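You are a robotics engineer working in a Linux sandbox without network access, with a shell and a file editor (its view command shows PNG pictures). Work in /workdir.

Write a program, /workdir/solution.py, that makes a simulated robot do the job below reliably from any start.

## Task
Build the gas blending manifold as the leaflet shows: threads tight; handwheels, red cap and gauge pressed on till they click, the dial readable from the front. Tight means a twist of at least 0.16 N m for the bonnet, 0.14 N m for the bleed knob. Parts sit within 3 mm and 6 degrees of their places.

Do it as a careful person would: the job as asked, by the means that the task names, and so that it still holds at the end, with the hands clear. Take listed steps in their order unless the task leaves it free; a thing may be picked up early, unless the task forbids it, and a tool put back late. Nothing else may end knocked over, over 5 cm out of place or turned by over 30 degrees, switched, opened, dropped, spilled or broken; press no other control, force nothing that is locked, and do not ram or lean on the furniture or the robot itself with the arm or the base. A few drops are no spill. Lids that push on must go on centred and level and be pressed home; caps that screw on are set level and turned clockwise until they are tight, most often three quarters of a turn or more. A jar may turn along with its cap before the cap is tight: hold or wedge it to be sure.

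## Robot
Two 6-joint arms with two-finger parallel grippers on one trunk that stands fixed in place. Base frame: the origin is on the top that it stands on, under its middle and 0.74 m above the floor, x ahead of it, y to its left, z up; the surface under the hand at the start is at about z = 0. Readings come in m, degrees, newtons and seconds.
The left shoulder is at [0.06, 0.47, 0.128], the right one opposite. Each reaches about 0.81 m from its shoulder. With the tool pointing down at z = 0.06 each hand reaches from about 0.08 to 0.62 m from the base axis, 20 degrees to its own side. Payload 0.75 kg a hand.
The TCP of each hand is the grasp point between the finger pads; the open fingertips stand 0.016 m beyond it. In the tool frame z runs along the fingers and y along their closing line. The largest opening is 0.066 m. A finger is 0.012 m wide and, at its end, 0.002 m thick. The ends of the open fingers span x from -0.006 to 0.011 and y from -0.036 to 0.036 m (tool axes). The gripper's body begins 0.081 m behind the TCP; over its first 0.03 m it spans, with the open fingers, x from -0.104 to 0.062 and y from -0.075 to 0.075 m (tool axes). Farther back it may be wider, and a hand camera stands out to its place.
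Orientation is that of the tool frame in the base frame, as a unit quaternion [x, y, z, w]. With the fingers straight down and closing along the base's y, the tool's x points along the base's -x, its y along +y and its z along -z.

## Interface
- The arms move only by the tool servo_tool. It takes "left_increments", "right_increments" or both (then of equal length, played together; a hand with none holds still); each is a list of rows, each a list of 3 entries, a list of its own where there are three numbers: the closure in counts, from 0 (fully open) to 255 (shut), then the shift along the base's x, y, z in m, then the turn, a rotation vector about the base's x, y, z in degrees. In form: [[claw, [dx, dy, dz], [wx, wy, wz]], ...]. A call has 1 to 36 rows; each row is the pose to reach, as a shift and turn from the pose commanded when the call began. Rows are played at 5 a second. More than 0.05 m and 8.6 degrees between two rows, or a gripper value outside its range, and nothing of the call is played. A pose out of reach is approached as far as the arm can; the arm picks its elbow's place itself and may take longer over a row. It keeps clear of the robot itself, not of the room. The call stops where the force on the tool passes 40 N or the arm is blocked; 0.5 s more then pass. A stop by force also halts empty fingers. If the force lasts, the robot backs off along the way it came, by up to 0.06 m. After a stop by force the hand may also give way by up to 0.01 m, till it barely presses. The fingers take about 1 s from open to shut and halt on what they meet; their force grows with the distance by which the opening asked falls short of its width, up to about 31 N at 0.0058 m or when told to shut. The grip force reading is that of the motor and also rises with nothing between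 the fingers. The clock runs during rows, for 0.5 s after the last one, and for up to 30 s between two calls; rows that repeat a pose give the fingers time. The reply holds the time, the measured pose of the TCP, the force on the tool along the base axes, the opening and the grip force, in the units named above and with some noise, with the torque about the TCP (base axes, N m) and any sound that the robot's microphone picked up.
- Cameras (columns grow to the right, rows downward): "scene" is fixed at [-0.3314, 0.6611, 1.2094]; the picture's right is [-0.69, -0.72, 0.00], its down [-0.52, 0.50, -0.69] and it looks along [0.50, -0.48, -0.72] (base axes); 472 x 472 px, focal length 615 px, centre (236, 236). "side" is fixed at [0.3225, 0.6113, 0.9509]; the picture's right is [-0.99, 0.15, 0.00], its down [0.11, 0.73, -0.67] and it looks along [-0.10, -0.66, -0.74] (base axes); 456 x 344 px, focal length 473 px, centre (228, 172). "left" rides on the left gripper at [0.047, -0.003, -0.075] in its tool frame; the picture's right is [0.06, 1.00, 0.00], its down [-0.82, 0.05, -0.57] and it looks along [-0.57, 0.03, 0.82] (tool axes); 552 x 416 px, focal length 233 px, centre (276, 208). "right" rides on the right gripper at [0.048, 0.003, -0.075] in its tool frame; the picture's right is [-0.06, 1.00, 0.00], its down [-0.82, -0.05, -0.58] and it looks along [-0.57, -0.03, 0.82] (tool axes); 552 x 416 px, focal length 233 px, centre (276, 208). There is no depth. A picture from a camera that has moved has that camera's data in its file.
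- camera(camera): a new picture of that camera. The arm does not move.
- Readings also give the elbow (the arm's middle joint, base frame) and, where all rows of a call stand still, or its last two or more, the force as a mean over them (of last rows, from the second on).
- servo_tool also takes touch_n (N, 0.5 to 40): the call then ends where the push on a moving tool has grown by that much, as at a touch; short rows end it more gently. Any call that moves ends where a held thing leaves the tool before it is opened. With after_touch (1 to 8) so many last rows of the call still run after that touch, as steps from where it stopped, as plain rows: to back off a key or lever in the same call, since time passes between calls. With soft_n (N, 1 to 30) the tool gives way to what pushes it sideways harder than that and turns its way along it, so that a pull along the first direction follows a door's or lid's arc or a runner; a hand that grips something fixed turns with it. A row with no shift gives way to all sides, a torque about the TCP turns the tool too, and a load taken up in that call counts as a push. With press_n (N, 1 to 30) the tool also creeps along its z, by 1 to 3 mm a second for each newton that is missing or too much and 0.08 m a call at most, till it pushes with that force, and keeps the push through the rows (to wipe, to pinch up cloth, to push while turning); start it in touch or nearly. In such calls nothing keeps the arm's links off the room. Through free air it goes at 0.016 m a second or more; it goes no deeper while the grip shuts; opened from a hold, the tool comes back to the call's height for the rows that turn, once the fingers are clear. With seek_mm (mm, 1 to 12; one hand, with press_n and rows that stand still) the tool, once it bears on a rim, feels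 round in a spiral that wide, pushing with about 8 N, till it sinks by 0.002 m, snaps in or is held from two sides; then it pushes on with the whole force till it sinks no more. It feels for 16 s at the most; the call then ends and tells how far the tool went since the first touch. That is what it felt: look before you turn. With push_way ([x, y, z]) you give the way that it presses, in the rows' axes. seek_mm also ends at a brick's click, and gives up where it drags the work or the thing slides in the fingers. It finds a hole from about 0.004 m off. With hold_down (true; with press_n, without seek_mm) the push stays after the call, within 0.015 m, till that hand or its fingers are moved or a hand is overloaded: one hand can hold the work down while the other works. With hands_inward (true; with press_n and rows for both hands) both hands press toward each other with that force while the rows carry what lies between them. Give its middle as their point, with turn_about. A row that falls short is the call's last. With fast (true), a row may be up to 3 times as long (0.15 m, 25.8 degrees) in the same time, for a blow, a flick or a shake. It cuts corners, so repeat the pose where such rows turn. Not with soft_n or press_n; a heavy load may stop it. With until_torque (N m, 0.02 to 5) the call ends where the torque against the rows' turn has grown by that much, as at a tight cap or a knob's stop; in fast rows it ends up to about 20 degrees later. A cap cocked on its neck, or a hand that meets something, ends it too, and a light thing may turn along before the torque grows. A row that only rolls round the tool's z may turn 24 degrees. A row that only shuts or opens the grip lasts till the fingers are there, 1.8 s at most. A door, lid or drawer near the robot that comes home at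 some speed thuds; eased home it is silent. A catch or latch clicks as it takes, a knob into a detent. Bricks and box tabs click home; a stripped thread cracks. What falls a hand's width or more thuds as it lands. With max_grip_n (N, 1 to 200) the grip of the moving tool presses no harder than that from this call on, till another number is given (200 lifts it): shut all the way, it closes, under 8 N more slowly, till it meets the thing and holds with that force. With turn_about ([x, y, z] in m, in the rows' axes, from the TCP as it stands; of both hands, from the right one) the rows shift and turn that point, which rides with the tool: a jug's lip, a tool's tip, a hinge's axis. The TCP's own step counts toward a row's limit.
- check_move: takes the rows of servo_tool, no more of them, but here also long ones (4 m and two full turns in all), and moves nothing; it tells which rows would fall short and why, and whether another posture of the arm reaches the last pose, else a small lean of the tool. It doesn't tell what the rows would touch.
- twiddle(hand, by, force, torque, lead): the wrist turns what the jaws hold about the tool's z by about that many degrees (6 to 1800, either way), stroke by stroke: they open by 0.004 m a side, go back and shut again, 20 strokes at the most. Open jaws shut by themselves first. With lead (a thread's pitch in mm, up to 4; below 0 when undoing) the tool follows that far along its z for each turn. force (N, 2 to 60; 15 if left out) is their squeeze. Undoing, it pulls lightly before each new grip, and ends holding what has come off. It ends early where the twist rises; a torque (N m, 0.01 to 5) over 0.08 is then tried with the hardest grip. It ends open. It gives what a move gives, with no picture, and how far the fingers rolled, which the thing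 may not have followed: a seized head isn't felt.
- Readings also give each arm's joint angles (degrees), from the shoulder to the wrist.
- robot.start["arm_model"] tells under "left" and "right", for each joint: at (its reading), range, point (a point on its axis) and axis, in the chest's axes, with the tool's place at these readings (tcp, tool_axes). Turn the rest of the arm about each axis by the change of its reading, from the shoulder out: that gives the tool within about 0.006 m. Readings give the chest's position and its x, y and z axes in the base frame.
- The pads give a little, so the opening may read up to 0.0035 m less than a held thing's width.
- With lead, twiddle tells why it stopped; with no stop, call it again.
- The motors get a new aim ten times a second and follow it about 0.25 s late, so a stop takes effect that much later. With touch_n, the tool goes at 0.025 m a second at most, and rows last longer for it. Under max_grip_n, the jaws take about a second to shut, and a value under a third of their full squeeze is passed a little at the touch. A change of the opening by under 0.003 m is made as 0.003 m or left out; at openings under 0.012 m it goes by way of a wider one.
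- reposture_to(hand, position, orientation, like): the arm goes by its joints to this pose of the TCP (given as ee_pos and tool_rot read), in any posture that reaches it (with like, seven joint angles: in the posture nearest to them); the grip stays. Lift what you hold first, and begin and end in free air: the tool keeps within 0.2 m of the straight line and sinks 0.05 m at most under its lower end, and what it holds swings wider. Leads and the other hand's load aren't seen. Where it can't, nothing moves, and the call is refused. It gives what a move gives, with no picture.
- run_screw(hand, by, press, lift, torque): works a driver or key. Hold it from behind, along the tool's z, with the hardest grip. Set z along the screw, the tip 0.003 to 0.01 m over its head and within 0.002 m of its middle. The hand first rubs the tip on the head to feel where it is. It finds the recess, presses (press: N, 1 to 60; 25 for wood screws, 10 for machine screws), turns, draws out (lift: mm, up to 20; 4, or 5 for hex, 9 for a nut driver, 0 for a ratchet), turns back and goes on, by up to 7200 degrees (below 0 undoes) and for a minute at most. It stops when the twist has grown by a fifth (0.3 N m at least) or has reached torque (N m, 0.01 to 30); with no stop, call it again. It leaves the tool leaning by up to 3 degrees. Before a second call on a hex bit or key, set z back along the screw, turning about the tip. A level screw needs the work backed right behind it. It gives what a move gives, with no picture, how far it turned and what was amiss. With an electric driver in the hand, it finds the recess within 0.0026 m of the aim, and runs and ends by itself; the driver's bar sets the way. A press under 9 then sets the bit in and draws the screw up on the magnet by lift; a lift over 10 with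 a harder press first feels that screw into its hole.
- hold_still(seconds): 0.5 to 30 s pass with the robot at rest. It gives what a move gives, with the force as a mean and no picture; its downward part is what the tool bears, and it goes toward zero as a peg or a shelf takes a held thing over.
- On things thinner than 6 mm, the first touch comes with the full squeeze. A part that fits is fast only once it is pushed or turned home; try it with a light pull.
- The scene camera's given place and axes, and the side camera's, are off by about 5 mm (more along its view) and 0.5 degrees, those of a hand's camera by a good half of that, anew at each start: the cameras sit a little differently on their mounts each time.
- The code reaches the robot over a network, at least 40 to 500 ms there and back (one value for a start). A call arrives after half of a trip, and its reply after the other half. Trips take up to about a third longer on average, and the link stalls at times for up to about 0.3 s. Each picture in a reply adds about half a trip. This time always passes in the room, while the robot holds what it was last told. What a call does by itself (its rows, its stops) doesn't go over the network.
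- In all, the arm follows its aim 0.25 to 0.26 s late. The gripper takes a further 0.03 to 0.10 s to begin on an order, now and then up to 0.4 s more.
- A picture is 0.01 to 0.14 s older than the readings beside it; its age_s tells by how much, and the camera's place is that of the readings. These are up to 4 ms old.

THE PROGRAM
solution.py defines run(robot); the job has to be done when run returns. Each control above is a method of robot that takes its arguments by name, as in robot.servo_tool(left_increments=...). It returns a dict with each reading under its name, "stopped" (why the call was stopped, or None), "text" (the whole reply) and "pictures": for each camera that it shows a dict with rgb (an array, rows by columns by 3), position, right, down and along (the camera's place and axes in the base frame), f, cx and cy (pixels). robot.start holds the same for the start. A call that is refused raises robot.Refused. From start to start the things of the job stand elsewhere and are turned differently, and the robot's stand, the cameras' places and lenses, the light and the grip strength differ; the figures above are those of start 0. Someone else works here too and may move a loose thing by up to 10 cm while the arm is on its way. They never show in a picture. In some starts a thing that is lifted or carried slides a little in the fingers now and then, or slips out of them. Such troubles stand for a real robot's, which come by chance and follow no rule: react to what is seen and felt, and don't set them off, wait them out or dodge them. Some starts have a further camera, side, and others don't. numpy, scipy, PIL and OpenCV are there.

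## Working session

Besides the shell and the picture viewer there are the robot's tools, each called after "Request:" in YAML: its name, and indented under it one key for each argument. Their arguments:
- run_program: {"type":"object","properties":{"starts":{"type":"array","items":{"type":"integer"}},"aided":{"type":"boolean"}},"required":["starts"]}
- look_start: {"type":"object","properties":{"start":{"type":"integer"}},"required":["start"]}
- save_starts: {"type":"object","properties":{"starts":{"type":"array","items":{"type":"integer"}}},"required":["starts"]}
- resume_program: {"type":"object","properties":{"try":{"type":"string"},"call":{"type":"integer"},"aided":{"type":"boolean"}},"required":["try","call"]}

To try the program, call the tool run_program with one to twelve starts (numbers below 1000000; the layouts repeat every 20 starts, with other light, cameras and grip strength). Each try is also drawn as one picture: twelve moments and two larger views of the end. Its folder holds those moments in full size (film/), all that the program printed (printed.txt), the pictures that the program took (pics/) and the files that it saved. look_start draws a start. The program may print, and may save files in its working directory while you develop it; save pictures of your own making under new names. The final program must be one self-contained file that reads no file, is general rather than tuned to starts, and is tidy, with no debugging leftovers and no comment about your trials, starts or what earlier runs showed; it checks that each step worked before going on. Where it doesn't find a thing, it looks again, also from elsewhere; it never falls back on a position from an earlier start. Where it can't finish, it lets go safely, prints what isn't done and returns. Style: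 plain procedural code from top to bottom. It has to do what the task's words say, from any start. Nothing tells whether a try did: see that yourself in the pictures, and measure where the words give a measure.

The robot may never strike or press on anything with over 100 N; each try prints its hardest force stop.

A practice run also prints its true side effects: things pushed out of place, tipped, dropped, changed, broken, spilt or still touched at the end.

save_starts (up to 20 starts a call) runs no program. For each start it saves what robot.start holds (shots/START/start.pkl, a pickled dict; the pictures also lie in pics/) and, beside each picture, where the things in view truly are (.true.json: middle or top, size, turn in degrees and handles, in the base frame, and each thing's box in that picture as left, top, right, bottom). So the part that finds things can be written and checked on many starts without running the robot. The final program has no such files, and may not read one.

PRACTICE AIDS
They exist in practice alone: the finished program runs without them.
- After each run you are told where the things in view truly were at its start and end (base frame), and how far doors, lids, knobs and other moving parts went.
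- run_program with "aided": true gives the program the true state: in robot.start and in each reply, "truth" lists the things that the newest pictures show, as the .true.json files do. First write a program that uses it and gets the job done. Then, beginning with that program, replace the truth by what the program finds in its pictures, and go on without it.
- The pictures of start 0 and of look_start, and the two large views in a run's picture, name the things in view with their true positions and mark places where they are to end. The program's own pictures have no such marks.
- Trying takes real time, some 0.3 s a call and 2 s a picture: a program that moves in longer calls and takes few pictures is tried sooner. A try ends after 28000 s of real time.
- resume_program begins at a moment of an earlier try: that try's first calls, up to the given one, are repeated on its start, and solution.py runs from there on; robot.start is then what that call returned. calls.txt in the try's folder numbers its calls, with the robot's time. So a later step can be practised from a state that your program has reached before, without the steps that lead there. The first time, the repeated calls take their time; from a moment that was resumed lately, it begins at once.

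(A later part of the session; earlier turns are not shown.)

```bash
cd /workdir; ls; ls runs | tail -8; wc -l src/*.py; for s in 11 1 7 14; do echo "== $s"; cut -c1-200 runs/034_start$s/printed.txt | tail -30; done
```

```text
__pycache__
a.txt
blockfit.pkl
blockfit2.pkl
blockfit3.pkl
build.sh
dev.py
devlib.py
final.py
final.sh
items.pkl
kin.py
lib.py
matfit.pkl
matfit2.pkl
models.py
montage.py
pics
plot.py
runs
sfm.pkl
sfm.py
shots
showlog.py
solution.py
src
src_021
src_025
src_028
src_030
src_032
start0
stats.py
t1.py
t10.py
t11.py
t12.py
t13.py
t14.py
t15.py
t16.py
t17.py
t18.py
t19.py
t2.py
t20.py
t21.py
t22.py
t23.py
t24.py
t25.py
t26.py
t27.py
t28.py
t29.py
t3.py
t30.py
t31.py
t32.py
t33.py
t34.py
t35.py
t36.py
t37.py
t38.py
t39.py
t4.py
t40.py
t41.py
t42.py
t43.py
t44.py
t45.py
t46.py
t47.py
t48.py
t49.py
t5.py
t50.py
t6.py
t7.py
t8.py
t9.py
t_fp.py
t_k.py
t_l.py
t_red.py
t_s.py
t_v.py
v
x1.py
x10.py
x11.py
x12.py
x13.py
x14.py
x15.py
x16.py
x17.py
x2.py
x3.py
x4.py
x5.py
x6.py
x7.py
x8.py
x9.py
xlib.py
033_start1
033_start11
033_start5
033_start7
034_start1
034_start11
034_start14
034_start7
   75 src/a_head.py
  204 src/b_vis.py
  155 src/c_models.py
  198 src/d_arm.py
  143 src/e_look.py
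   65 src/f_survey.py
  112 src/g_plan.py
  205 src/h_find.py
  207 src/i_hand.py
  199 src/j_mount.py
   61 src/k_run.py
   56 src/z_dev.py
 1680 total
== 11
[379 v119] END [('seat', 'FAIL the seat could not ', 352), ('seat', 'ok', 35), ('stem', 'ok', 185), ('gauge', 'ok', 337)] real time 2398
== 1
                 ~~~~~~~~~~~~~~~~^^^^^^^^^^^^^^^^
  File "solution.py", line 1640, in call
    if time.time() - DEV.t0 > 2400: raise RuntimeError('dev time cap')
                                    ^^^^^^^^^^^^^^^^^^^^^^^^^^^^^^^^^^
RuntimeError: dev time cap
 real time 2434
== 7
~~~~~~~~~~~~~~~^^^^^^^^^^^^^^^^^^^^^^^^^^^^^^^^^^
  File "solution.py", line 1640, in call
    if time.time() - DEV.t0 > 2400: raise RuntimeError('dev time cap')
                                    ^^^^^^^^^^^^^^^^^^^^^^^^^^^^^^^^^^
RuntimeError: dev time cap
 real time 2430
== 14
                 ~~~~~~~~~~~~~~~~^^^^^^^^^^^^^^^^
  File "solution.py", line 1640, in call
    if time.time() - DEV.t0 > 2400: raise RuntimeError('dev time cap')
                                    ^^^^^^^^^^^^^^^^^^^^^^^^^^^^^^^^^^
RuntimeError: dev time cap
 real time 2404
```

```bash
cd /workdir; cat src/a_head.py src/d_arm.py
```

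```text
from contextlib import suppress
from types import SimpleNamespace

import cv2
import numpy as np
from scipy.optimize import least_squares, lsq_linear
from scipy.spatial.transform import Rotation


class Trouble(Exception):
    """A step did not work."""


class Hopeless(Trouble):
    """Trying again would not help."""


class OutOfReach(Trouble):
    """The arm cannot take a pose."""


# ---------------------------------------------------------------- poses

def turn(axis, degrees):
    """The 4 x 4 pose that turns about the x (0), y (1) or z (2) axis."""
    pose = np.eye(4)
    i, j = (axis + 1) % 3, (axis + 2) % 3
    pose[i, i] = pose[j, j] = np.cos(np.radians(degrees))
    pose[j, i] = np.sin(np.radians(degrees))
    pose[i, j] = -pose[j, i]
    return pose


def shift(x, y, z):
    pose = np.eye(4)
    pose[:3, 3] = x, y, z
    return pose


def nudge(step):
    """The pose for a shift (mm) and a rotation vector (degrees)."""
    pose = shift(*step[:3])
    pose[:3, :3] = Rotation.from_rotvec(step[3:], degrees=True).as_matrix()
    return pose


def gap(a, b):
    """The shift and the rotation vector that lead from pose a to pose b."""
    spin = Rotation.from_matrix(b[:3, :3] @ a[:3, :3].T).as_rotvec(degrees=True)
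    return np.r_[b[:3, 3] - a[:3, 3], spin]


def inv(pose):
    return np.linalg.inv(pose)


def carry(pose, points):
    return np.asarray(points, float) @ pose[:3, :3].T + pose[:3, 3]


def unit(v):
    return v / (np.linalg.norm(v, axis=-1, keepdims=True) + 1e-12)


def heading(pose):
    return np.degrees(np.arctan2(pose[1, 0], pose[0, 0]))


def slant(pose):
    """How far the z axis of a pose leans from the vertical."""
    return np.degrees(np.arccos(np.clip(pose[2, 2], -1, 1)))


def wrap(degrees):
    return (degrees + 180) % 360 - 180


# ---------------------------------------------------------------- the arm

SHOULDER = np.array([60.0, -470.0, 128.2])
BASE_RADIUS = 105.0
LINKS = [(2, (0, 0, 0)), (1, (60, 0, 300)), (1, (0, 0, 300)), (2, (0, 0, 0)), (1, (0, 0, 200)), (2, (0, 0, 0))]
STIFFNESS = np.array([43, 285, 227, 40, 37, 10])
PLAY = np.array([0.14, 0.6, 0.4, 0.04, 0.12, 0.2])
SAG = np.array([0.0, -0.2, 0.0, 0.0, -0.85, 0.0])
RANGES = np.array([(-170, 75), (-100, 68), (24, 172), (-150, 150), (14, 122), (-165, 165)])
LENS = shift(47.6, 2.9, -75.2) @ turn(2, 93.45) @ turn(0, -35.12)


def forward(joints, with_slopes=False):
    """The right tool's pose at these joint angles, and how it changes with each of them."""
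    pose, points, axes = shift(*SHOULDER), [], []
    for angle, (axis, link) in zip(joints, LINKS):
        points.append(pose[:3, 3])
        axes.append(pose[:3, axis])
        pose = pose @ turn(axis, angle) @ shift(*link)
    if not with_slopes:
        return pose
    return pose, np.c_[np.radians(np.cross(axes, pose[:3, 3] - points)), axes].T


def backward(pose, joints):
    """The joint angles for a pose that lie nearest to the given ones."""
    for _ in range(40):
        now, slopes = forward(joints, True)
        step = np.linalg.solve(slopes.T @ slopes + 1e-5 * np.eye(6), slopes.T @ gap(now, pose))
        joints = joints + step.clip(-15, 15)
        if np.abs(step).max() < 1e-4:
            return joints
    raise OutOfReach("a pose is out of reach")


def bearing(pose):
    """The direction in which a pose lies from the shoulder."""
    return np.degrees(np.arctan2(pose[1, 3] - SHOULDER[1], pose[0, 3] - SHOULDER[0]))


def posture(pose):
    """The joint angles for a pose, or None where they would come near a limit."""
    if np.linalg.norm(carry(pose, (0, 0, -200)) - SHOULDER) > 602:
        return None
    roll = wrap(bearing(pose) - heading(pose @ turn(2, 90)) + 90)
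    try:
        joints = backward(pose, np.array([bearing(pose), 0, 90, 0, 80, roll]))
    except OutOfReach:
        return None
    return joints if (joints > RANGES[:, 0]).all() and (joints < RANGES[:, 1]).all() else None


def within_reach(pose):
    """A tool pose, drawn in towards the shoulder if the arm cannot stretch so far."""
    x, y, z = carry(pose, (0, 0, -200)) - SHOULDER
    excess = max(0.0, 1 - np.sqrt((603 ** 2 - z ** 2) / (x ** 2 + y ** 2)))
    return shift(-excess * x, -excess * y, 0) @ pose


def upright(x, y, z, yaw, lean=0.0):
    """A tool pose that points down, or leans its tip towards the yaw's direction."""
    return shift(x, y, z) @ turn(2, yaw) @ turn(1, 180 - lean)


def tool_pose(rig):
    return forward(rig.joints + rig.offsets)


def take_reading(rig, reply):
    pose = shift(*1000 * np.array(reply["right_ee_pos"]))
    pose[:3, :3] = Rotation.from_quat(reply["right_tool_rot"]).as_matrix()
    rig.joints = backward(pose, np.delete(reply["right_joint angles"], 2))
    rig.opening = 1000 * reply["right_grip_width"]
    rig.clicked = rig.clicked or "snap" in reply.get("text", "")
    rig.reply = reply
    return reply


def play_rows(rig, aims, claws=None, **options):
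    """Commands a series of joint angles, as steps from the command that stands."""
    start, rows = forward(rig.joints + rig.slack + SAG), []
    for aim, claw in zip(aims, claws or [rig.claw] * len(aims)):
        step = gap(start, forward(aim + SAG))
        rows.append([int(claw), (step[:3] / 1000).tolist(), step[3:].tolist()])
    try:
        return take_reading(rig, rig.robot.servo_tool(right_increments=rows, **options))
    except rig.robot.Refused as refusal:
        rig.slack = -SAG
        raise Trouble(f"a move was refused ({refusal})") from refusal


def route(rig, goals, stride, swing):
    """Joint readings along straight lines through the goals."""
    pose, joints, path = tool_pose(rig), rig.joints + rig.offsets, [rig.joints]
    for goal in goals:
        way = gap(pose, goal)
        count = int(max(np.linalg.norm(way[:3]) / stride, np.linalg.norm(way[3:]) / swing)) + 1
        for share in np.arange(1, count + 1) / count:
            between = shift(*pose[:3, 3]) @ nudge(share * way) @ shift(*-pose[:3, 3]) @ pose
            joints = backward(within_reach(between), joints)
            path.append(joints - rig.offsets)
        pose = goal


def lead(path):
    """Commands for a path that run ahead of each joint by its friction."""
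    return path[1:] + PLAY * np.clip(np.diff(path, axis=0) / 0.01, -1, 1)


def follow(rig, aims, goal, trust, **options):
    """Commands joint angles that are to lead to a goal.

    The share of the miss that trust gives is put down to the arm, and the next move makes up for it.
    """
    for first in range(0, len(aims), 36):
        some = aims[first:first + 36]
        reply = play_rows(rig, some, **options)
        rig.slack = some[-1] - rig.joints
        if reply["stopped"]:
            rig.slack = -SAG
            if "until_torque" in options and "torque" in reply["stopped"]:
                return reply
            raise Trouble("the arm was stopped: " + reply["stopped"])
        if "out of reach" in reply["text"] and np.abs(rig.slack).max() > 2.5:
            rig.slack = -SAG
            raise OutOfReach("the arm fell short of a pose")
    rig.slack -= trust * (goal - rig.joints)
    return reply


def move(rig, *goals, stride=30.0, relax=True, trust=1.0, **options):
    """Moves through the goals; relaxed, it leaves the joints unstrained, so that they do not creep."""
    path = route(rig, goals, stride, 18.0 if "fast" in options else 6.5)
    aims = list(lead(path))
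    return follow(rig, aims + [aims[-1], aims[-1], path[-1]] * relax, path[-1], trust, **options)


def sink(rig, goal, point, trust=0.4):
    """A short, exact move down to a goal, for the sake of one point of the tool.

    Shoulder and elbow never turn back, as their friction would spoil the move; the wrist makes up for them.
    """
    joints = rig.joints + rig.offsets
    pose, slopes = forward(joints, True)
    slopes[:3] += np.radians(np.cross(slopes[3:].T, pose[:3, :3] @ point)).T
    slopes *= np.array([3, 3, 2, 1, 1, 1])[:, None]
    least = [-np.inf, 0, 0, -np.inf, -np.inf, -np.inf]
    step = lsq_linear(slopes, slopes @ (backward(goal, joints) - joints), (least, np.inf), "bvls").x
    play = PLAY * np.clip(step / 0.01, -1, 1)
    play[1:3] = PLAY[1:3]
    count = int(np.linalg.norm(gap(pose, goal).reshape(2, 3), axis=1).max() / 6) + 1
    aims = [rig.joints + play + step * (i + 1) / count for i in range(count)]
    return follow(rig, aims, rig.joints + step, trust)


def leaflet_room(rig, points):
    """How far the nearest of some points is from the leaflet or the wall behind its stand (below zero inside)."""
    if "leaflet" not in rig.places:
        return np.inf
    place, stand = rig.places["leaflet"], rig.bare["leaflet"][0]
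    return min((carry(inv(place), points) @ stand["normals"].T - stand["offsets"]).max(-1).min(),
               place[0, 3] + STAND_DEPTH - points[..., 0].max())


def travel(rig, *goals):
    """Moves to distant poses in front of the leaflet, and turns the wrist the way that its joints allow."""
    joints, stations = posture(goals[0]), []
    if joints is None:
        raise OutOfReach("a pose is out of reach")
    way = gap(tool_pose(rig), goals[0])[:3]
    count = int(max(np.abs(joints - rig.joints).max() / 40, np.linalg.norm(way) / 120)) + 1
    for share in np.arange(1, count) / count:
        station = forward(rig.joints + share * (joints - rig.joints))
        station[:3, 3] = tool_pose(rig)[:3, 3] + share * way
        while leaflet_room(rig, carry(station, HAND_POINTS)) < 20:
            station[0, 3] -= 10
        stations.append(station)
    return move(rig, *stations, *goals)


def claw_counts(opening):
    return round(255 * (1 - min(opening, 66) / 66))


def set_claw(rig, opening, **options):
    """Eases the joints, then opens or shuts the fingers."""
    aim, before = rig.joints, rig.claw
    rig.claw = claw_counts(opening)
    reply = play_rows(rig, [aim] * 4, [before, before, rig.claw, rig.claw], **options)
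    rig.slack = aim - rig.joints
    return reply


def lift(rig, height, **options):
    return move(rig, shift(0, 0, height) @ tool_pose(rig), **options)
```

```bash
cd /workdir; cat src/g_plan.py src/h_find.py
```

```text
# ---------------------------------------------------------------- choosing poses of the hand

CARRY_HEIGHT = 125.0
PATIENCE = 3600.0


def obstacles(rig, spared=None):
    """Points all over the block, the nests and the parts that are not in the hand."""
    solids = [s for name in ("block", *MATS) for s in moved(rig.bare[name], rig.places[name])]
    solids += [s for part in rig.parts if part.holder in rig.places and part is not spared
               for s in moved(SHAPES[part.kind], rig.places[part.holder] @ part.pose)]
    return np.vstack([s["points"][::2] for s in solids if not s["flat"]])


def floor_height(rig, point):
    """The height of what lies under a point: the block, its plate, a mat or the table."""
    tops = [("block", 21, 161, BODY_TOP), ("block", 48, 167, 10.9)]
    for name, x, y, height in tops + [(name, 115, half_width, MAT_TOP) for name, (half_width, _) in MATS.items()]:
        if (np.abs(carry(inv(rig.places[name]), point)[:2]) < (x, y)).all():
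            return height
    return 0.0


def hand_room(rig, pose, hand, points):
    """How near the hand at a pose comes to the points, the floor or the leaflet."""
    points = carry(inv(pose), points)
    body = carry(pose, np.vstack([s["points"] for s in HAND_BODY]))
    lowest = body[body[:, 2].argmin()]
    return min(*[(points @ s["normals"].T - s["offsets"]).max(1).min() for s in hand],
               lowest[2] - min(floor_height(rig, lowest), MAT_TOP) - 3,
               leaflet_room(rig, carry(pose, HAND_POINTS)) - 12)


def overreach(pose):
    """How far the hand at a pose sticks out over the robot's own stand."""
    points = carry(pose, HAND_POINTS)
    return max(0.0, SHOULDER[0] + BASE_RADIUS - (points[:, 0] + 0.4 * points[:, 2]).min())


def choose(rig, options, opening, spared=None, rise=0.0, room=0.0):
    """Of options that are a cost and tool poses, the cheapest whose poses have room and are in reach, also raised."""
    points, hand, best, least = obstacles(rig, spared), hand_screens(opening) + HAND_BODY, None, np.inf
    for option in sorted(options, key=lambda option: option[0]):
        cost, *poses = option
        if cost < least and all(posture(shift(0, 0, z) @ pose) is not None for pose in poses for z in (0, rise)):
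            clear = min(hand_room(rig, pose, hand, points) for pose in poses)
            outside = max(overreach(pose) for pose in poses)
            cost += 30 * max(0.0, 2 - clear) + 2 * outside
            if cost < least and clear > room and outside < 100:
                best, least = option, cost
    if best is None:
        raise OutOfReach("no pose of the hand reaches there")
    note('  chose', round(least), 'of which risk', round(least - best[0]), 'at', best[1][:3, 3], 'yaw', round(wrap(heading(best[1] @ turn(2, 90)) - 90)), 'lean', round(np.degrees(np.arctan2(-best[1][2, 0], -best[1][2, 2]))), posture(best[1]).round(), opening) #dev
    return best[1]


def raised(pose):
    """The pose over a tool pose from which the empty hand can pass over everything."""
    return shift(0, 0, max(0.0, CARRY_HEIGHT + 10 - pose[2, 3])) @ pose


def rise_clear(rig):
    """Lifts the hand straight up till it, and what it holds, can pass over everything."""
    held = [carry(part.pose, s["points"]) for part in rig.parts if part.holder == "hand" for s in SHAPES[part.kind]]
    low = carry(tool_pose(rig), np.vstack([FINGER_TIP] + held))[:, 2].min()
    if low < CARRY_HEIGHT - 15:
        lift(rig, CARRY_HEIGHT - 5 - low, stride=15)


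def behind_block(rig, camera, points):
    """Which points the block's body hides from a camera."""
    body = moved(rig.bare["block"][1:2], inv(camera) @ rig.places["block"])[0]
    return entry_depth(body, carry(inv(camera), points), 0.0) < 0.98


def overlook(rig, spot, distance, aslant=False):
    """A picture of a spot from above or aslant, with the spot in the part that the open fingers leave free."""
    if rig.reply["t"] > PATIENCE:
        raise Hopeless("there have been too many mishaps")
    back = shift(0.21 * distance - 47.6, 0, 75 - 0.98 * distance)
    ahead = bearing(shift(*spot))
    goals = [(abs(abs(yaw) - 80 * aslant) + 3 * abs(lean - 30 * aslant), upright(*spot, ahead + yaw, lean) @ back)
             for yaw in (0, -40, 40, -80, 80) for lean in (-12, 0, 15, 30, 45)]
    around = np.add(spot, rectangle(-12, 12, -12, 12, 0))
    goal = choose(rig, [(cost + 40 * behind_block(rig, goal @ LENS, around).sum(), goal, raised(goal))
                        for cost, goal in goals], 66)
    rise_clear(rig)
    if all(part.holder != "hand" for part in rig.parts):
        rig.claw = 0
    travel(rig, raised(goal), goal)
    return look(rig)


def rediscover(rig, name):
    """Looks for the block or a mat round the place where it was last seen, and gives the picture and its pose."""
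    last = rig.places[name]
    for x, y in (0, 0), (-70, 0), (70, 0), (0, -90), (0, 90):
        near = shift(x, y, 0) @ last
        view = overlook(rig, near[:3, 3], 300)
        place = discover(rig, view, name, near, 110)
        if place is not None:
            return view, place
    raise Trouble(f"the {name} was not found")


def look_at(rig, name, focus, distance):
    """A picture of a point of the block or a mat, and the pose of that thing in it."""
    view = overlook(rig, carry(rig.places[name], focus), distance)
    place = locate(rig, view, name, focus, (6, 3, 2))
    return rediscover(rig, name) if place is None else (view, place)


# ---------------------------------------------------------------- keeping track of the loose parts

def resting(kind, tilt):
    """The pose of a part that rests at a tilt, with its middle over the origin."""
    pose = turn(1, tilt) @ shift(0, 0, -MIDDLES[kind])
    return shift(0, 0, -min(carry(pose, s["points"])[:, 2].min() for s in SHAPES[kind])) @ pose


def nearest_mat(rig, pose):
    return min(MATS, key=lambda name: np.linalg.norm((rig.places[name] - pose)[:3, 3]))


def lose(part, pose, why):
    part.holder, part.pose, part.in_place = None, pose, False
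    raise Trouble(f"the {part.kind} {why}")


def screens_round(rig, view, part, place):
    """What of the block or the mat that a part is on, and of the other parts there, can hide it."""
    solids = moved(rig.bare[part.holder], np.eye(4), margin=0.0)
    for other in rig.parts:
        if other.holder == part.holder and other is not part and not other.in_place:
            solids += moved(SHAPES[other.kind], other.pose, margin=1.0)
    return moved([s for s in solids if not s["flat"]], inv(view["camera"]) @ place)


def sight_part(rig, view, part, place):
    """Fits a part where it should rest on a mat that is seen at a place; a stray one is first sought round there."""
    guesses, spread = [place @ part.pose], (1, 1, 0.1, 0.5, 0.5, 0.1)
    if part.stray:
        lying = 20 < slant(part.pose) < 160
        frame = level(guesses[0] @ shift(0, 0, MIDDLES[part.kind]))
        inner, yaws = inv(frame) @ guesses[0], range(-16, 17, 8) if lying else [0]
        guesses += [view["camera"] @ seen @ inner
                    for _, seen in candidates(view, moved(SHAPES[part.kind], inner), frame, 9, 1.5, yaws, 3)]
        spread = (1.5, 1.5, 1.2, 1, 1, 5 if lying else 0.1)
    return fit_part(view, part.kind, guesses, spread, screens=screens_round(rig, view, part, place))


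def check_loose_parts(rig, view, name, place):
    """Makes sure that the loose parts on a mat, as far as the picture shows their places, are still there."""
    for part in rig.parts:
        if part.holder == name and not part.in_place:
            solids, seen = SHAPES[part.kind], inv(view["camera"]) @ place @ part.pose
            screens = view["screens"] + screens_round(rig, view, part, place)
            shown = outline(view, solids, seen, screens)["weights"].sum()
            if shown > max(12, 0.5 * outline(view, solids, seen, whole=True)["weights"].sum()):
                DEV.verbose = False #dev
                _, share = sight_part(rig, view, part, place)
                DEV.verbose = True; DEV.shares.append((len(DEV.views) - 1, part.kind, round(float(share), 2))) #dev
                if share < 0.3:
                    lose(part, place @ part.pose, "is not where it was")


def mask_known(rig, view):
    """A copy of a picture in which the known parts and the edges of the other known things do not count."""
    free = np.ones_like(view["free"])
    height, width = free.shape
    for name, place in rig.places.items():
        for s in moved(thing_shape(rig, name), inv(view["camera"]) @ place):
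            p = s["points"]
            shown = (p[:, 2] > 15) & (((p * s["one"]).sum(1) < 0) | ((p * s["other"]).sum(1) < 0))
            at = pixels(view, p[shown]).round().astype(np.int32)
            if s["radius"] < 40 and (name == "block" or s["group"] is not None) and len(at) > 2:
                cv2.fillConvexPoly(free, cv2.convexHull(at), 0)
            at = at[(at >= 0).all(1) & (at < (width, height)).all(1)]
            free[at[:, 1], at[:, 0]] = 0
    return dict(view, free=cv2.erode(free, np.ones((5, 5), np.uint8)))


def open_table(rig, point, margin=0.0):
    """Whether a point lies clear of the arm's base and, give or take a margin, of the leaflet."""
    return (np.linalg.norm((point - SHOULDER)[:2]) > BASE_RADIUS + 20
            and leaflet_room(rig, np.array([point[0] + 8 - margin, point[1], 3])) > 0)


def plausible(part, share, pose):
    """The share of a lost part's outline that was found at a pose, less a doubt that grows with the distance."""
    return share - np.linalg.norm((pose - part.pose)[:2, 3]) / 2500


def spot_part(rig, view, part, middles, span, step, count, propped=False):
    """Where a picture may show a part round some points, as (share, pose), the likeliest first.

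    The part is taken to rest on level ground, or else to be propped up at any tilt.
    """
    eye, taken, guesses = view["camera"][:3, 3], obstacles(rig, part)[::3], []
    for tilt in range(10, min(180, max(TILTS[part.kind]) + 40), 20) if propped else TILTS[part.kind]:
        for yaw in np.linspace(0, 360, round(23 * np.sin(np.radians(tilt))) + 1, endpoint=False):
            lying = turn(2, yaw) @ resting(part.kind, tilt)
            solids = moved(SHAPES[part.kind], lying)
            for middle in middles:
                frame = shift(*middle[:2], floor_height(rig, middle))
                guesses += [(score, (view["camera"] @ pose)[:3, 3], tilt, lying)
                            for score, pose in candidates(view, solids, frame, span, step, [0], 2)]
    found, tried = [], []
    DEV.verbose = False #dev
    for _, point, tilt, lying in sorted(guesses, key=lambda guess: -guess[0]):
        point = eye + (point - eye) * (floor_height(rig, point) - eye[2]) / (point[2] - eye[2])
        if not open_table(rig, point):
            continue
        if sum(np.linalg.norm(point - other) < 10 and tilt == same for other, same in tried) >= 4:
            continue
        pose = shift(*point) @ lying
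        inner = carry(inv(pose), taken)
        if not propped and any(((inner @ s["normals"].T - s["offsets"]).max(1) < -6).any() for s in SHAPES[part.kind]):
            continue
        tried.append((point, tilt))
        spread = (5, 5, 6, 8, 8, 8) if propped else (3, 3, 0.3, 0.3, 0.3, 8 if tilt % 180 else 0.1)
        found.append(fit_part(view, part.kind, [pose], spread, (6, 4, 2, 2) if propped else (4, 2, 2))[::-1])
        if len(found) == count:
            break
    DEV.verbose = True; note('  spotted', [(round(float(h[0]), 2), carry(h[1], (0, 0, MIDDLES[part.kind])).round().tolist(), round(slant(h[1]))) for h in sorted(found, key=lambda hit: -hit[0])[:5]]) #dev
    found = [(share, pose) for share, pose in found if open_table(rig, carry(pose, (0, 0, MIDDLES[part.kind])))]
    return sorted(found, key=lambda hit: -plausible(part, *hit))


def examine(rig, part, point):
    """The pose of a part near a point on which close pictures from two sides agree best, as (share, pose)."""
    views, poses = [], []
    for aslant in False, True:
        views.append(mask_known(rig, overlook(rig, point, 160, aslant)))
        hits = [(share, 0.06 * propped, pose) for propped in (False, True)
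                for share, pose in spot_part(rig, views[-1], part, [point], 15, 1.5, 16, propped)[:6]]
        if not poses:
            share, _, pose = max(hits, key=lambda hit: hit[0] - hit[1], default=(0.0, 0.0, None))
            if share < 0.45:
                return 0.0, None
            point = carry(pose, (0, 0, MIDDLES[part.kind]))
        poses += [hit[1:] for hit in hits]
    DEV.verbose = False #dev
    shares = [np.mean([fit_part(view, part.kind, [pose], (2, 2, 0.5, 1, 1, 3), (5, 3, 2))[1] for view in views]) - doubt
              for doubt, pose in poses]
    DEV.verbose = True; note('  agreed', [(round(float(s), 2), 'P' * bool(p[0]), round(slant(p[1])), round(np.degrees(np.arctan2(p[1][1, 2], p[1][0, 2]))), round(carry(p[1], (0, 0, MIDDLES[part.kind]))[2])) for s, p in sorted(zip(shares, poses), key=lambda h: -h[0])[:7]]) #dev
    pose = poses[np.argmax(shares)][1]
    return plausible(part, max(shares), pose), pose


def hidden_corners(rig, view, cells):
    """For each square cell of the table, how many of its corners a picture does not show well."""
    corners = (cells[:, None] + rectangle(-30, 30, -30, 30, 10)).reshape(-1, 3)
    seen = carry(inv(view["camera"]), corners)
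    hidden = (np.abs(pixels(view, seen) - view["centre"]) > view["centre"]).any(1)
    hidden |= np.linalg.norm(seen, axis=1) > 390
    for screen in view["screens"]:
        hidden |= entry_depth(screen, seen, 0.0) < 1
    return (hidden | behind_block(rig, view["camera"], corners)).reshape(-1, 4).sum(1)


def likely_spots(rig, view, part, cells):
    """The few distinct points in some cells where a picture most likely shows a part, resting flat or propped up."""
    for propped in False, True:
        points = []
        for share, pose in spot_part(rig, view, part, cells, 30, 3.0, 60, propped):
            point = carry(pose, (0, 0, MIDDLES[part.kind]))
            new = all(np.linalg.norm(point - other) > 15 for other in points)
            if new and share > 0.42 + 0.06 * propped and len(points) < 3:
                points.append(point)
                yield point


def search(rig, part):
    """Searches the table for a part, outwards from where it was lost, and gives its pose.

    The longer the search has lasted, the less clear a sighting it settles for.
    """
    lost = part.pose[:3, 3] * (1, 1, 0)
    middle = np.mean([rig.places[name][:3, 3] for name in MATS], axis=0)
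    cells = [middle + (x, y, 0) for x in range(-180, 301, 60) for y in range(-480, 481, 60)]
    cells = [cell for cell in cells if open_table(rig, cell, 38)]
    cells = np.array([lost] + sorted(cells, key=lambda cell: np.linalg.norm(cell - lost)))
    checked, best, needed = [], (0.0, None), 0.58
    while len(cells):
        hidden = np.minimum(np.arange(len(cells)), 1)
        with suppress(OutOfReach):
            view = mask_known(rig, overlook(rig, cells[0], 290))
            hidden *= hidden_corners(rig, view, cells)
            for point in likely_spots(rig, view, part, cells[hidden < 3]):
                if all(np.linalg.norm(point - other) > 15 for other in checked):
                    checked.append(point)
                    with suppress(OutOfReach):
                        best = max(best, examine(rig, part, point), key=lambda hit: hit[0])
                if best[0] > needed:
                    return best[1]
            needed = max(0.46, needed - 0.04)
        cells = cells[hidden > 0]
    if best[0] < 0.38:
        raise Hopeless(f"the {part.kind} was not found")
    return best[1]


def find(rig, part):
    """Finds a lost part: in its pocket, dropped into its place on the block, or else anywhere on the table."""
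    for name, pocket in part.pockets.items():
        view, place = look_at(rig, name, carry(pocket, (0, 0, MIDDLES[part.kind])), 160)
        guess = SimpleNamespace(kind=part.kind, holder=name, pose=pocket, stray=False)
        pose, share = sight_part(rig, view, guess, place)
        if share > 0.55:
            part.holder, part.pose, part.stray = name, inv(place) @ pose, False
            return
    pose = search(rig, part)
    name = nearest_mat(rig, pose)
    part.holder, part.pose, part.stray = name, inv(rig.places[name]) @ pose, True
```

```bash
cd /workdir; cat src/i_hand.py src/k_run.py
```

```text
# ---------------------------------------------------------------- taking a part

def grip_pose(kind, yaw, lean):
    """The tool's pose in the axes of an upright part that it grips."""
    contact = 5.0 if lean else 1.0 if kind in THREADS else 3.7
    return upright(0, 0, GRIPS[kind][1], yaw, lean) @ shift(-contact, 0, -16)


def upright_grips(kind, spot):
    """The tool poses, each with a cost, that grip a part which stands at a spot."""
    usual = GRIPS[kind][2]
    first = bearing(spot) - heading(spot) if usual else -heading(spot)
    yaws = [(abs(yaw) / 2, first + yaw) for yaw in range(-120, 121, 15)]
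    if kind == "gauge":
        yaws = [(abs(yaw) + 5 * (side < 0), side + yaw) for side in (90, -90) for yaw in range(-30, 31, 15)]
    return [(cost + 2 * abs(lean - usual), spot @ grip_pose(kind, yaw, lean))
            for cost, yaw in yaws for lean in (0, 20, 30, 40, 48)]


def cross_grip(kind, spot, yaw, lean, roll=0):
    """The tool's pose that grips a fallen part across its middle; at yaw 0 its tip leans to the part's top end."""
    middle = carry(spot, (0, 0, MIDDLES[kind] + 2.5 * (kind == "seat" and slant(spot) < 160)))
    ahead = heading(spot @ turn(2, 90)) - 90
    return shift(*middle) @ turn(2, ahead + yaw) @ turn(0, roll) @ turn(1, 180 - lean) @ shift(-3.7, 0, -12)


def fallen_grips(kind, spot):
    """The tool poses that grip a fallen part, cheapest where they lean by half of a quarter turn or of its tilt."""
    inverted, options = slant(spot) > 160, []
    for yaw in range(0, 360, 15 if inverted else 180):
        for lean in range(-52, 57, 3):
            for roll in [0] if inverted else [0, -15, 15]:
                pose = cross_grip(kind, spot, yaw, lean, roll)
                left = 180 - slant(inv(spot) @ pose) - 90 * inverted
                options.append(((left ** 2 + 0.85 * lean ** 2) / 90 + 4 * abs(roll), pose))
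    return options


def choose_grip(rig, part, spot):
    """The fingers' opening and a grip, in the axes of a part that rests at a spot, for which the hand has room."""
    floor = floor_height(rig, carry(spot, (0, 0, MIDDLES[part.kind])))
    for spare, room in (18, 0.5), (9, 0), (8, -6):
        opening, options = GRIPS[part.kind][0] + spare, []
        tips = np.vstack([FINGER_TIP + (0, side * opening / 2, 0) for side in (1, -1)])
        for cost, pose in (fallen_grips if part.fallen else upright_grips)(part.kind, spot):
            short = max(0.0, floor + 0.5 - carry(pose, tips)[:, 2].min())
            options.append((cost + (3 * short ** 2 if part.fallen else 50 * short), shift(0, 0, short) @ pose))
        with suppress(OutOfReach):
            return opening, inv(spot) @ choose(rig, options, opening, part, CARRY_HEIGHT - spot[2, 3], room)
    lose(part, spot, "lies where the hand cannot get at it")


def squared(pose, kind):
    """A held part's pose as the flat pads leave it: midway between them and parallel to them."""
    x, _, z = carry(pose, (0, 0, MIDDLES[kind]))
    return shift(x, 0, z) @ turn(1, np.degrees(np.arctan2(pose[0, 2], pose[2, 2]))) @ shift(0, 0, -MIDDLES[kind])


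def track(rig, view, part, slips, spread):
    """Corrects the held part's pose, which can only slide along the pads and swing between them."""
    if part.kind == "cap":  # the grip squeezes it out of its shape
        return
    forth, up, swing = spread
    guesses = [tool_pose(rig) @ part.pose @ slip for slip in slips]
    pose, share = fit_part(view, part.kind, guesses, (forth, 0.02, up, 0.02, swing, 0.02), (3, 2, 2))
    if share > 0.45:
        part.pose = squared(inv(tool_pose(rig)) @ pose, part.kind)


def holds(rig, part):
    return rig.opening > GRIPS[part.kind][0] - 4.5


def check_hold(rig, part):
    if not holds(rig, part):
        raise Trouble(f"the {part.kind} slipped out of the fingers")


def review(rig, part):
    """Finds all lost parts, and makes sure from above that a part and its neighbours are where they were."""
    for other in rig.parts:
        if other.holder is None:
            find(rig, other)
    view, place = look_at(rig, part.holder, part.pose[:3, 3], 250)
    check_loose_parts(rig, view, part.holder, place)


def pick(rig, part):
    """Takes a part as it rests, and lifts it to the height for carrying."""
    name, place = part.holder, rig.places[part.holder]
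    spot = place @ part.pose
    part.fallen = slant(spot) > 20
    opening, grip = choose_grip(rig, part, spot)
    rig.claw = claw_counts(opening)
    travel(rig, shift(0, 0, max(45, CARRY_HEIGHT - spot[2, 3])) @ spot @ grip, shift(0, 0, 40) @ spot @ grip)
    for height, reaches in (9, (6, 3, 2)), (0.5, (3, 2)):
        view = look(rig)
        seen = locate(rig, view, name, part.pose[:3, 3], reaches)
        if seen is not None:
            place = seen
            check_loose_parts(rig, view, name, place)
        spot, share = sight_part(rig, view, part, place)
        if share < 0.4:
            if seen is not None:
                part.pockets.pop(name, None)
            lose(part, place @ part.pose, "is not where it was")
        if part.stray:
            part.pose = inv(place) @ spot
        sink(rig, shift(0, 0, height) @ spot @ grip, FINGER_TIP[0], 0.7)
    for _ in range(3):
        note('   at', gap(spot @ grip, tool_pose(rig))) #dev
        if gap(spot @ grip, tool_pose(rig))[2] < 1:
            break
        sink(rig, spot @ grip, FINGER_TIP[0])
    set_claw(rig, 0)
    state(rig, 'closed') #dev
    if abs(rig.opening - GRIPS[part.kind][0] + 1) > 3:
        lose(part, spot, "was not gripped")
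    part.grip_yaw = heading(inv(spot) @ tool_pose(rig) @ turn(2, 90)) - 90
    part.holder, part.pose = "hand", squared(inv(tool_pose(rig)) @ spot, part.kind)
    track(rig, look(rig), part, [shift(x, 0, 0) for x in (0, -1.5, 1.5)],
          (1.5, 1, 1) if part.fallen else (0.7, 0.05, 0.1))
    note('in hand', gap(np.eye(4), turn(2, -part.grip_yaw) @ grip @ part.pose), part.grip_yaw) #dev
    move(rig, shift(0, 0, 15) @ tool_pose(rig), shift(0, 0, max(20, CARRY_HEIGHT - spot[2, 3])) @ tool_pose(rig),
         stride=15)
    check_hold(rig, part)


def foot_place(rig, part, axis):
    return (inv(axis) @ tool_pose(rig) @ part.pose)[:3, 3]


def lower(rig, part, axis, aim, low, step=2.5):
    """Lowers the held part, with its foot aimed beside an axis, till it is borne or low enough."""
    stalls, drag = 0, 4.0
    for _ in range(40):
        before = foot_place(rig, part, axis)[2]
        if before < low + 0.7 or stalls == 4:
            break
        down = min(step, before - low)
        force = sink(rig, axis @ shift(*aim, before - down) @ inv(part.pose), part.pose[:3, 3])["right_contact_force"][2]
        note('  down', foot_place(rig, part, axis), rig.reply['right_contact_force'], gap(axis, tool_pose(rig) @ part.pose)[3:5], extra(rig.reply)) #dev
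        if before - foot_place(rig, part, axis)[2] > 0.4 * down:
            stalls, drag = 0, min(force, drag + 1)
        else:
            stalls = 4 if force > drag + 4 else stalls + 1
    check_hold(rig, part)
    return foot_place(rig, part, axis)


def let_go(rig, part):
    set_claw(rig, GRIPS[part.kind][0] + 14)
    lift(rig, 35, stride=12)


def choose_rest(rig, part):
    """A pose for the held part on a free spot of a mat, as nearly upright as the hand can lean."""
    kind, taken, options = part.kind, obstacles(rig)[:, :2], []
    size = max(np.linalg.norm(s["points"] - (0, 0, MIDDLES[kind]), axis=1).max() for s in SHAPES[kind])
    rests = [(1.3 * tilt + 4 * off, resting(kind, tilt + off), side) for tilt in TILTS[kind]
             for off in ((0, 3) if tilt == 0 else (0,) if tilt == 180 else (0, 5, 10)) for side in (0, 180)]
    rests = [(cost, rest, turn(2, side)) for cost, rest, side in rests
             if slant(rest @ turn(2, side) @ inv(part.pose)) > 122]
    for name in MATS:
        for spot in carry(rig.places[name], [(x, y, MAT_TOP) for x in range(-75, 76, 30) for y in (-55, -27, 0, 27, 55)]):
            room = np.linalg.norm(taken - spot[:2], axis=1).min() - size
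            far = np.linalg.norm(spot - tool_pose(rig)[:3, 3])
            for cost, rest, side in rests if room > 3 else []:
                for yaw in range(0, 360, 30):
                    pose = shift(*spot) @ turn(2, yaw) @ rest
                    again = [cross_grip(kind, pose, 180, 46)] if slant(pose) > 20 else []
                    options.append((cost + far / 20 - min(room, 25), pose @ side @ inv(part.pose), *again))
    return choose(rig, options, GRIPS[kind][0] + 18, rise=CARRY_HEIGHT, room=-4) @ part.pose


def set_down(rig, part):
    """Puts the held part down on a mat; where it comes to rest has to be seen anew."""
    rest = choose_rest(rig, part)
    name = nearest_mat(rig, rest)
    rest = inv(rig.places[name]) @ rest
    floor = shift(*carry(rest, (0, 0, MIDDLES[part.kind]))[:2], MAT_TOP)
    rise_clear(rig)
    travel(rig, *[shift(0, 0, z) @ rig.places[name] @ rest @ inv(part.pose) for z in (CARRY_HEIGHT - MAT_TOP, 25)])
    view = look(rig)
    place = locate(rig, view, name, floor[:3, 3], (6, 3, 2))
    place = rig.places[name] if place is None else place
    track(rig, view, part, [shift(x, 0, z) for x in (0, -3, 3) for z in (0, -3, 3)], (2, 2, 3))
    sole = SimpleNamespace(kind=part.kind, pose=part.pose @ inv(rest) @ floor)
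    for low, step in (5, 12), (-4, 2):
        lower(rig, sole, place @ floor, np.zeros(2), low, step)
    part.holder, part.pose = None, place @ floor
    let_go(rig, part)


def take(rig, part):
    """Gets a part into the hand so that it can be mounted; a fallen one is first stood up, or just held so."""
    for _ in range(6):
        if part.holder == "hand" and part.fallen:
            set_down(rig, part)
        if part.holder != "hand":
            review(rig, part)
            pick(rig, part)
        if not part.fallen or part.kind in DROPPED_IN and slant(part.pose) > 122:
            return
    raise Trouble(f"the {part.kind} could not be stood up")


# ---------------------------------------------------------------- the job

STEPS = ([(kind, y, f"{gas} {kind}") for kind in ("seat", "stem", "packing", "bonnet") for gas, y in VALVES.items()]
         + [(WHEELS[gas], y, f"{gas} handwheel") for gas, y in VALVES.items()]
         + [("knob", BLEED, "bleed knob"), ("cap", OUTLET, "red cap"), ("gauge", GAUGE, "gauge")])


def back_off(rig, part):
    """Gets the hand out of the work after a mishap, with the part if it is still in the fingers."""
    if part.holder == "hand" and not holds(rig, part):
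        part.holder, part.pose = None, tool_pose(rig)
    if part.holder != "hand":
        set_claw(rig, max(rig.opening, GRIPS[part.kind][0]) + 14)
    rise_clear(rig)


def do_step(rig, kind, y):
    """Mounts one part, and tries again after a mishap."""
    part = next(part for part in rig.parts if part.kind == kind and not part.in_place)
    for attempt in range(8):
        try:
            if attempt:
                back_off(rig, part)
            return mount(rig, part, y)
        except Hopeless:
            raise
        except Trouble as trouble:
            print(f"Mishap: {trouble}.")
    back_off(rig, part)
    raise Trouble(f"the {kind} could not be mounted")


def withdraw(rig):
    """Puts down what the hand still holds, and takes the hand clear of the work."""
    for part in rig.parts:
        if part.holder == "hand":
            set_down(rig, part)
    rise_clear(rig)
    rig.claw = 0
    travel(rig, upright(300, -250, 260, 0))


def run(robot):
    rig, to_do = new_rig(robot), list(STEPS)
    try:
        survey(rig)
        checkpoint(rig, 'survey') #dev
        while to_do:
            note('=====', *to_do[0][:2], 't', rig.reply['t']) #dev
            do_step(rig, *to_do[0][:2])
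            checkpoint(rig, f'{to_do[0][0]}{to_do[0][1]:.0f}'.replace(' ', '')); dump() #dev
            to_do.pop(0)
    except Trouble as trouble:
        print(f"Giving up: {trouble}.")
    try:
        withdraw(rig)
    except Trouble as trouble:
        print(f"The hand could not be taken clear: {trouble}.")
    print("Not done: " + ", ".join(name for *_, name in to_do) + "." if to_do else "The manifold is built.")
```

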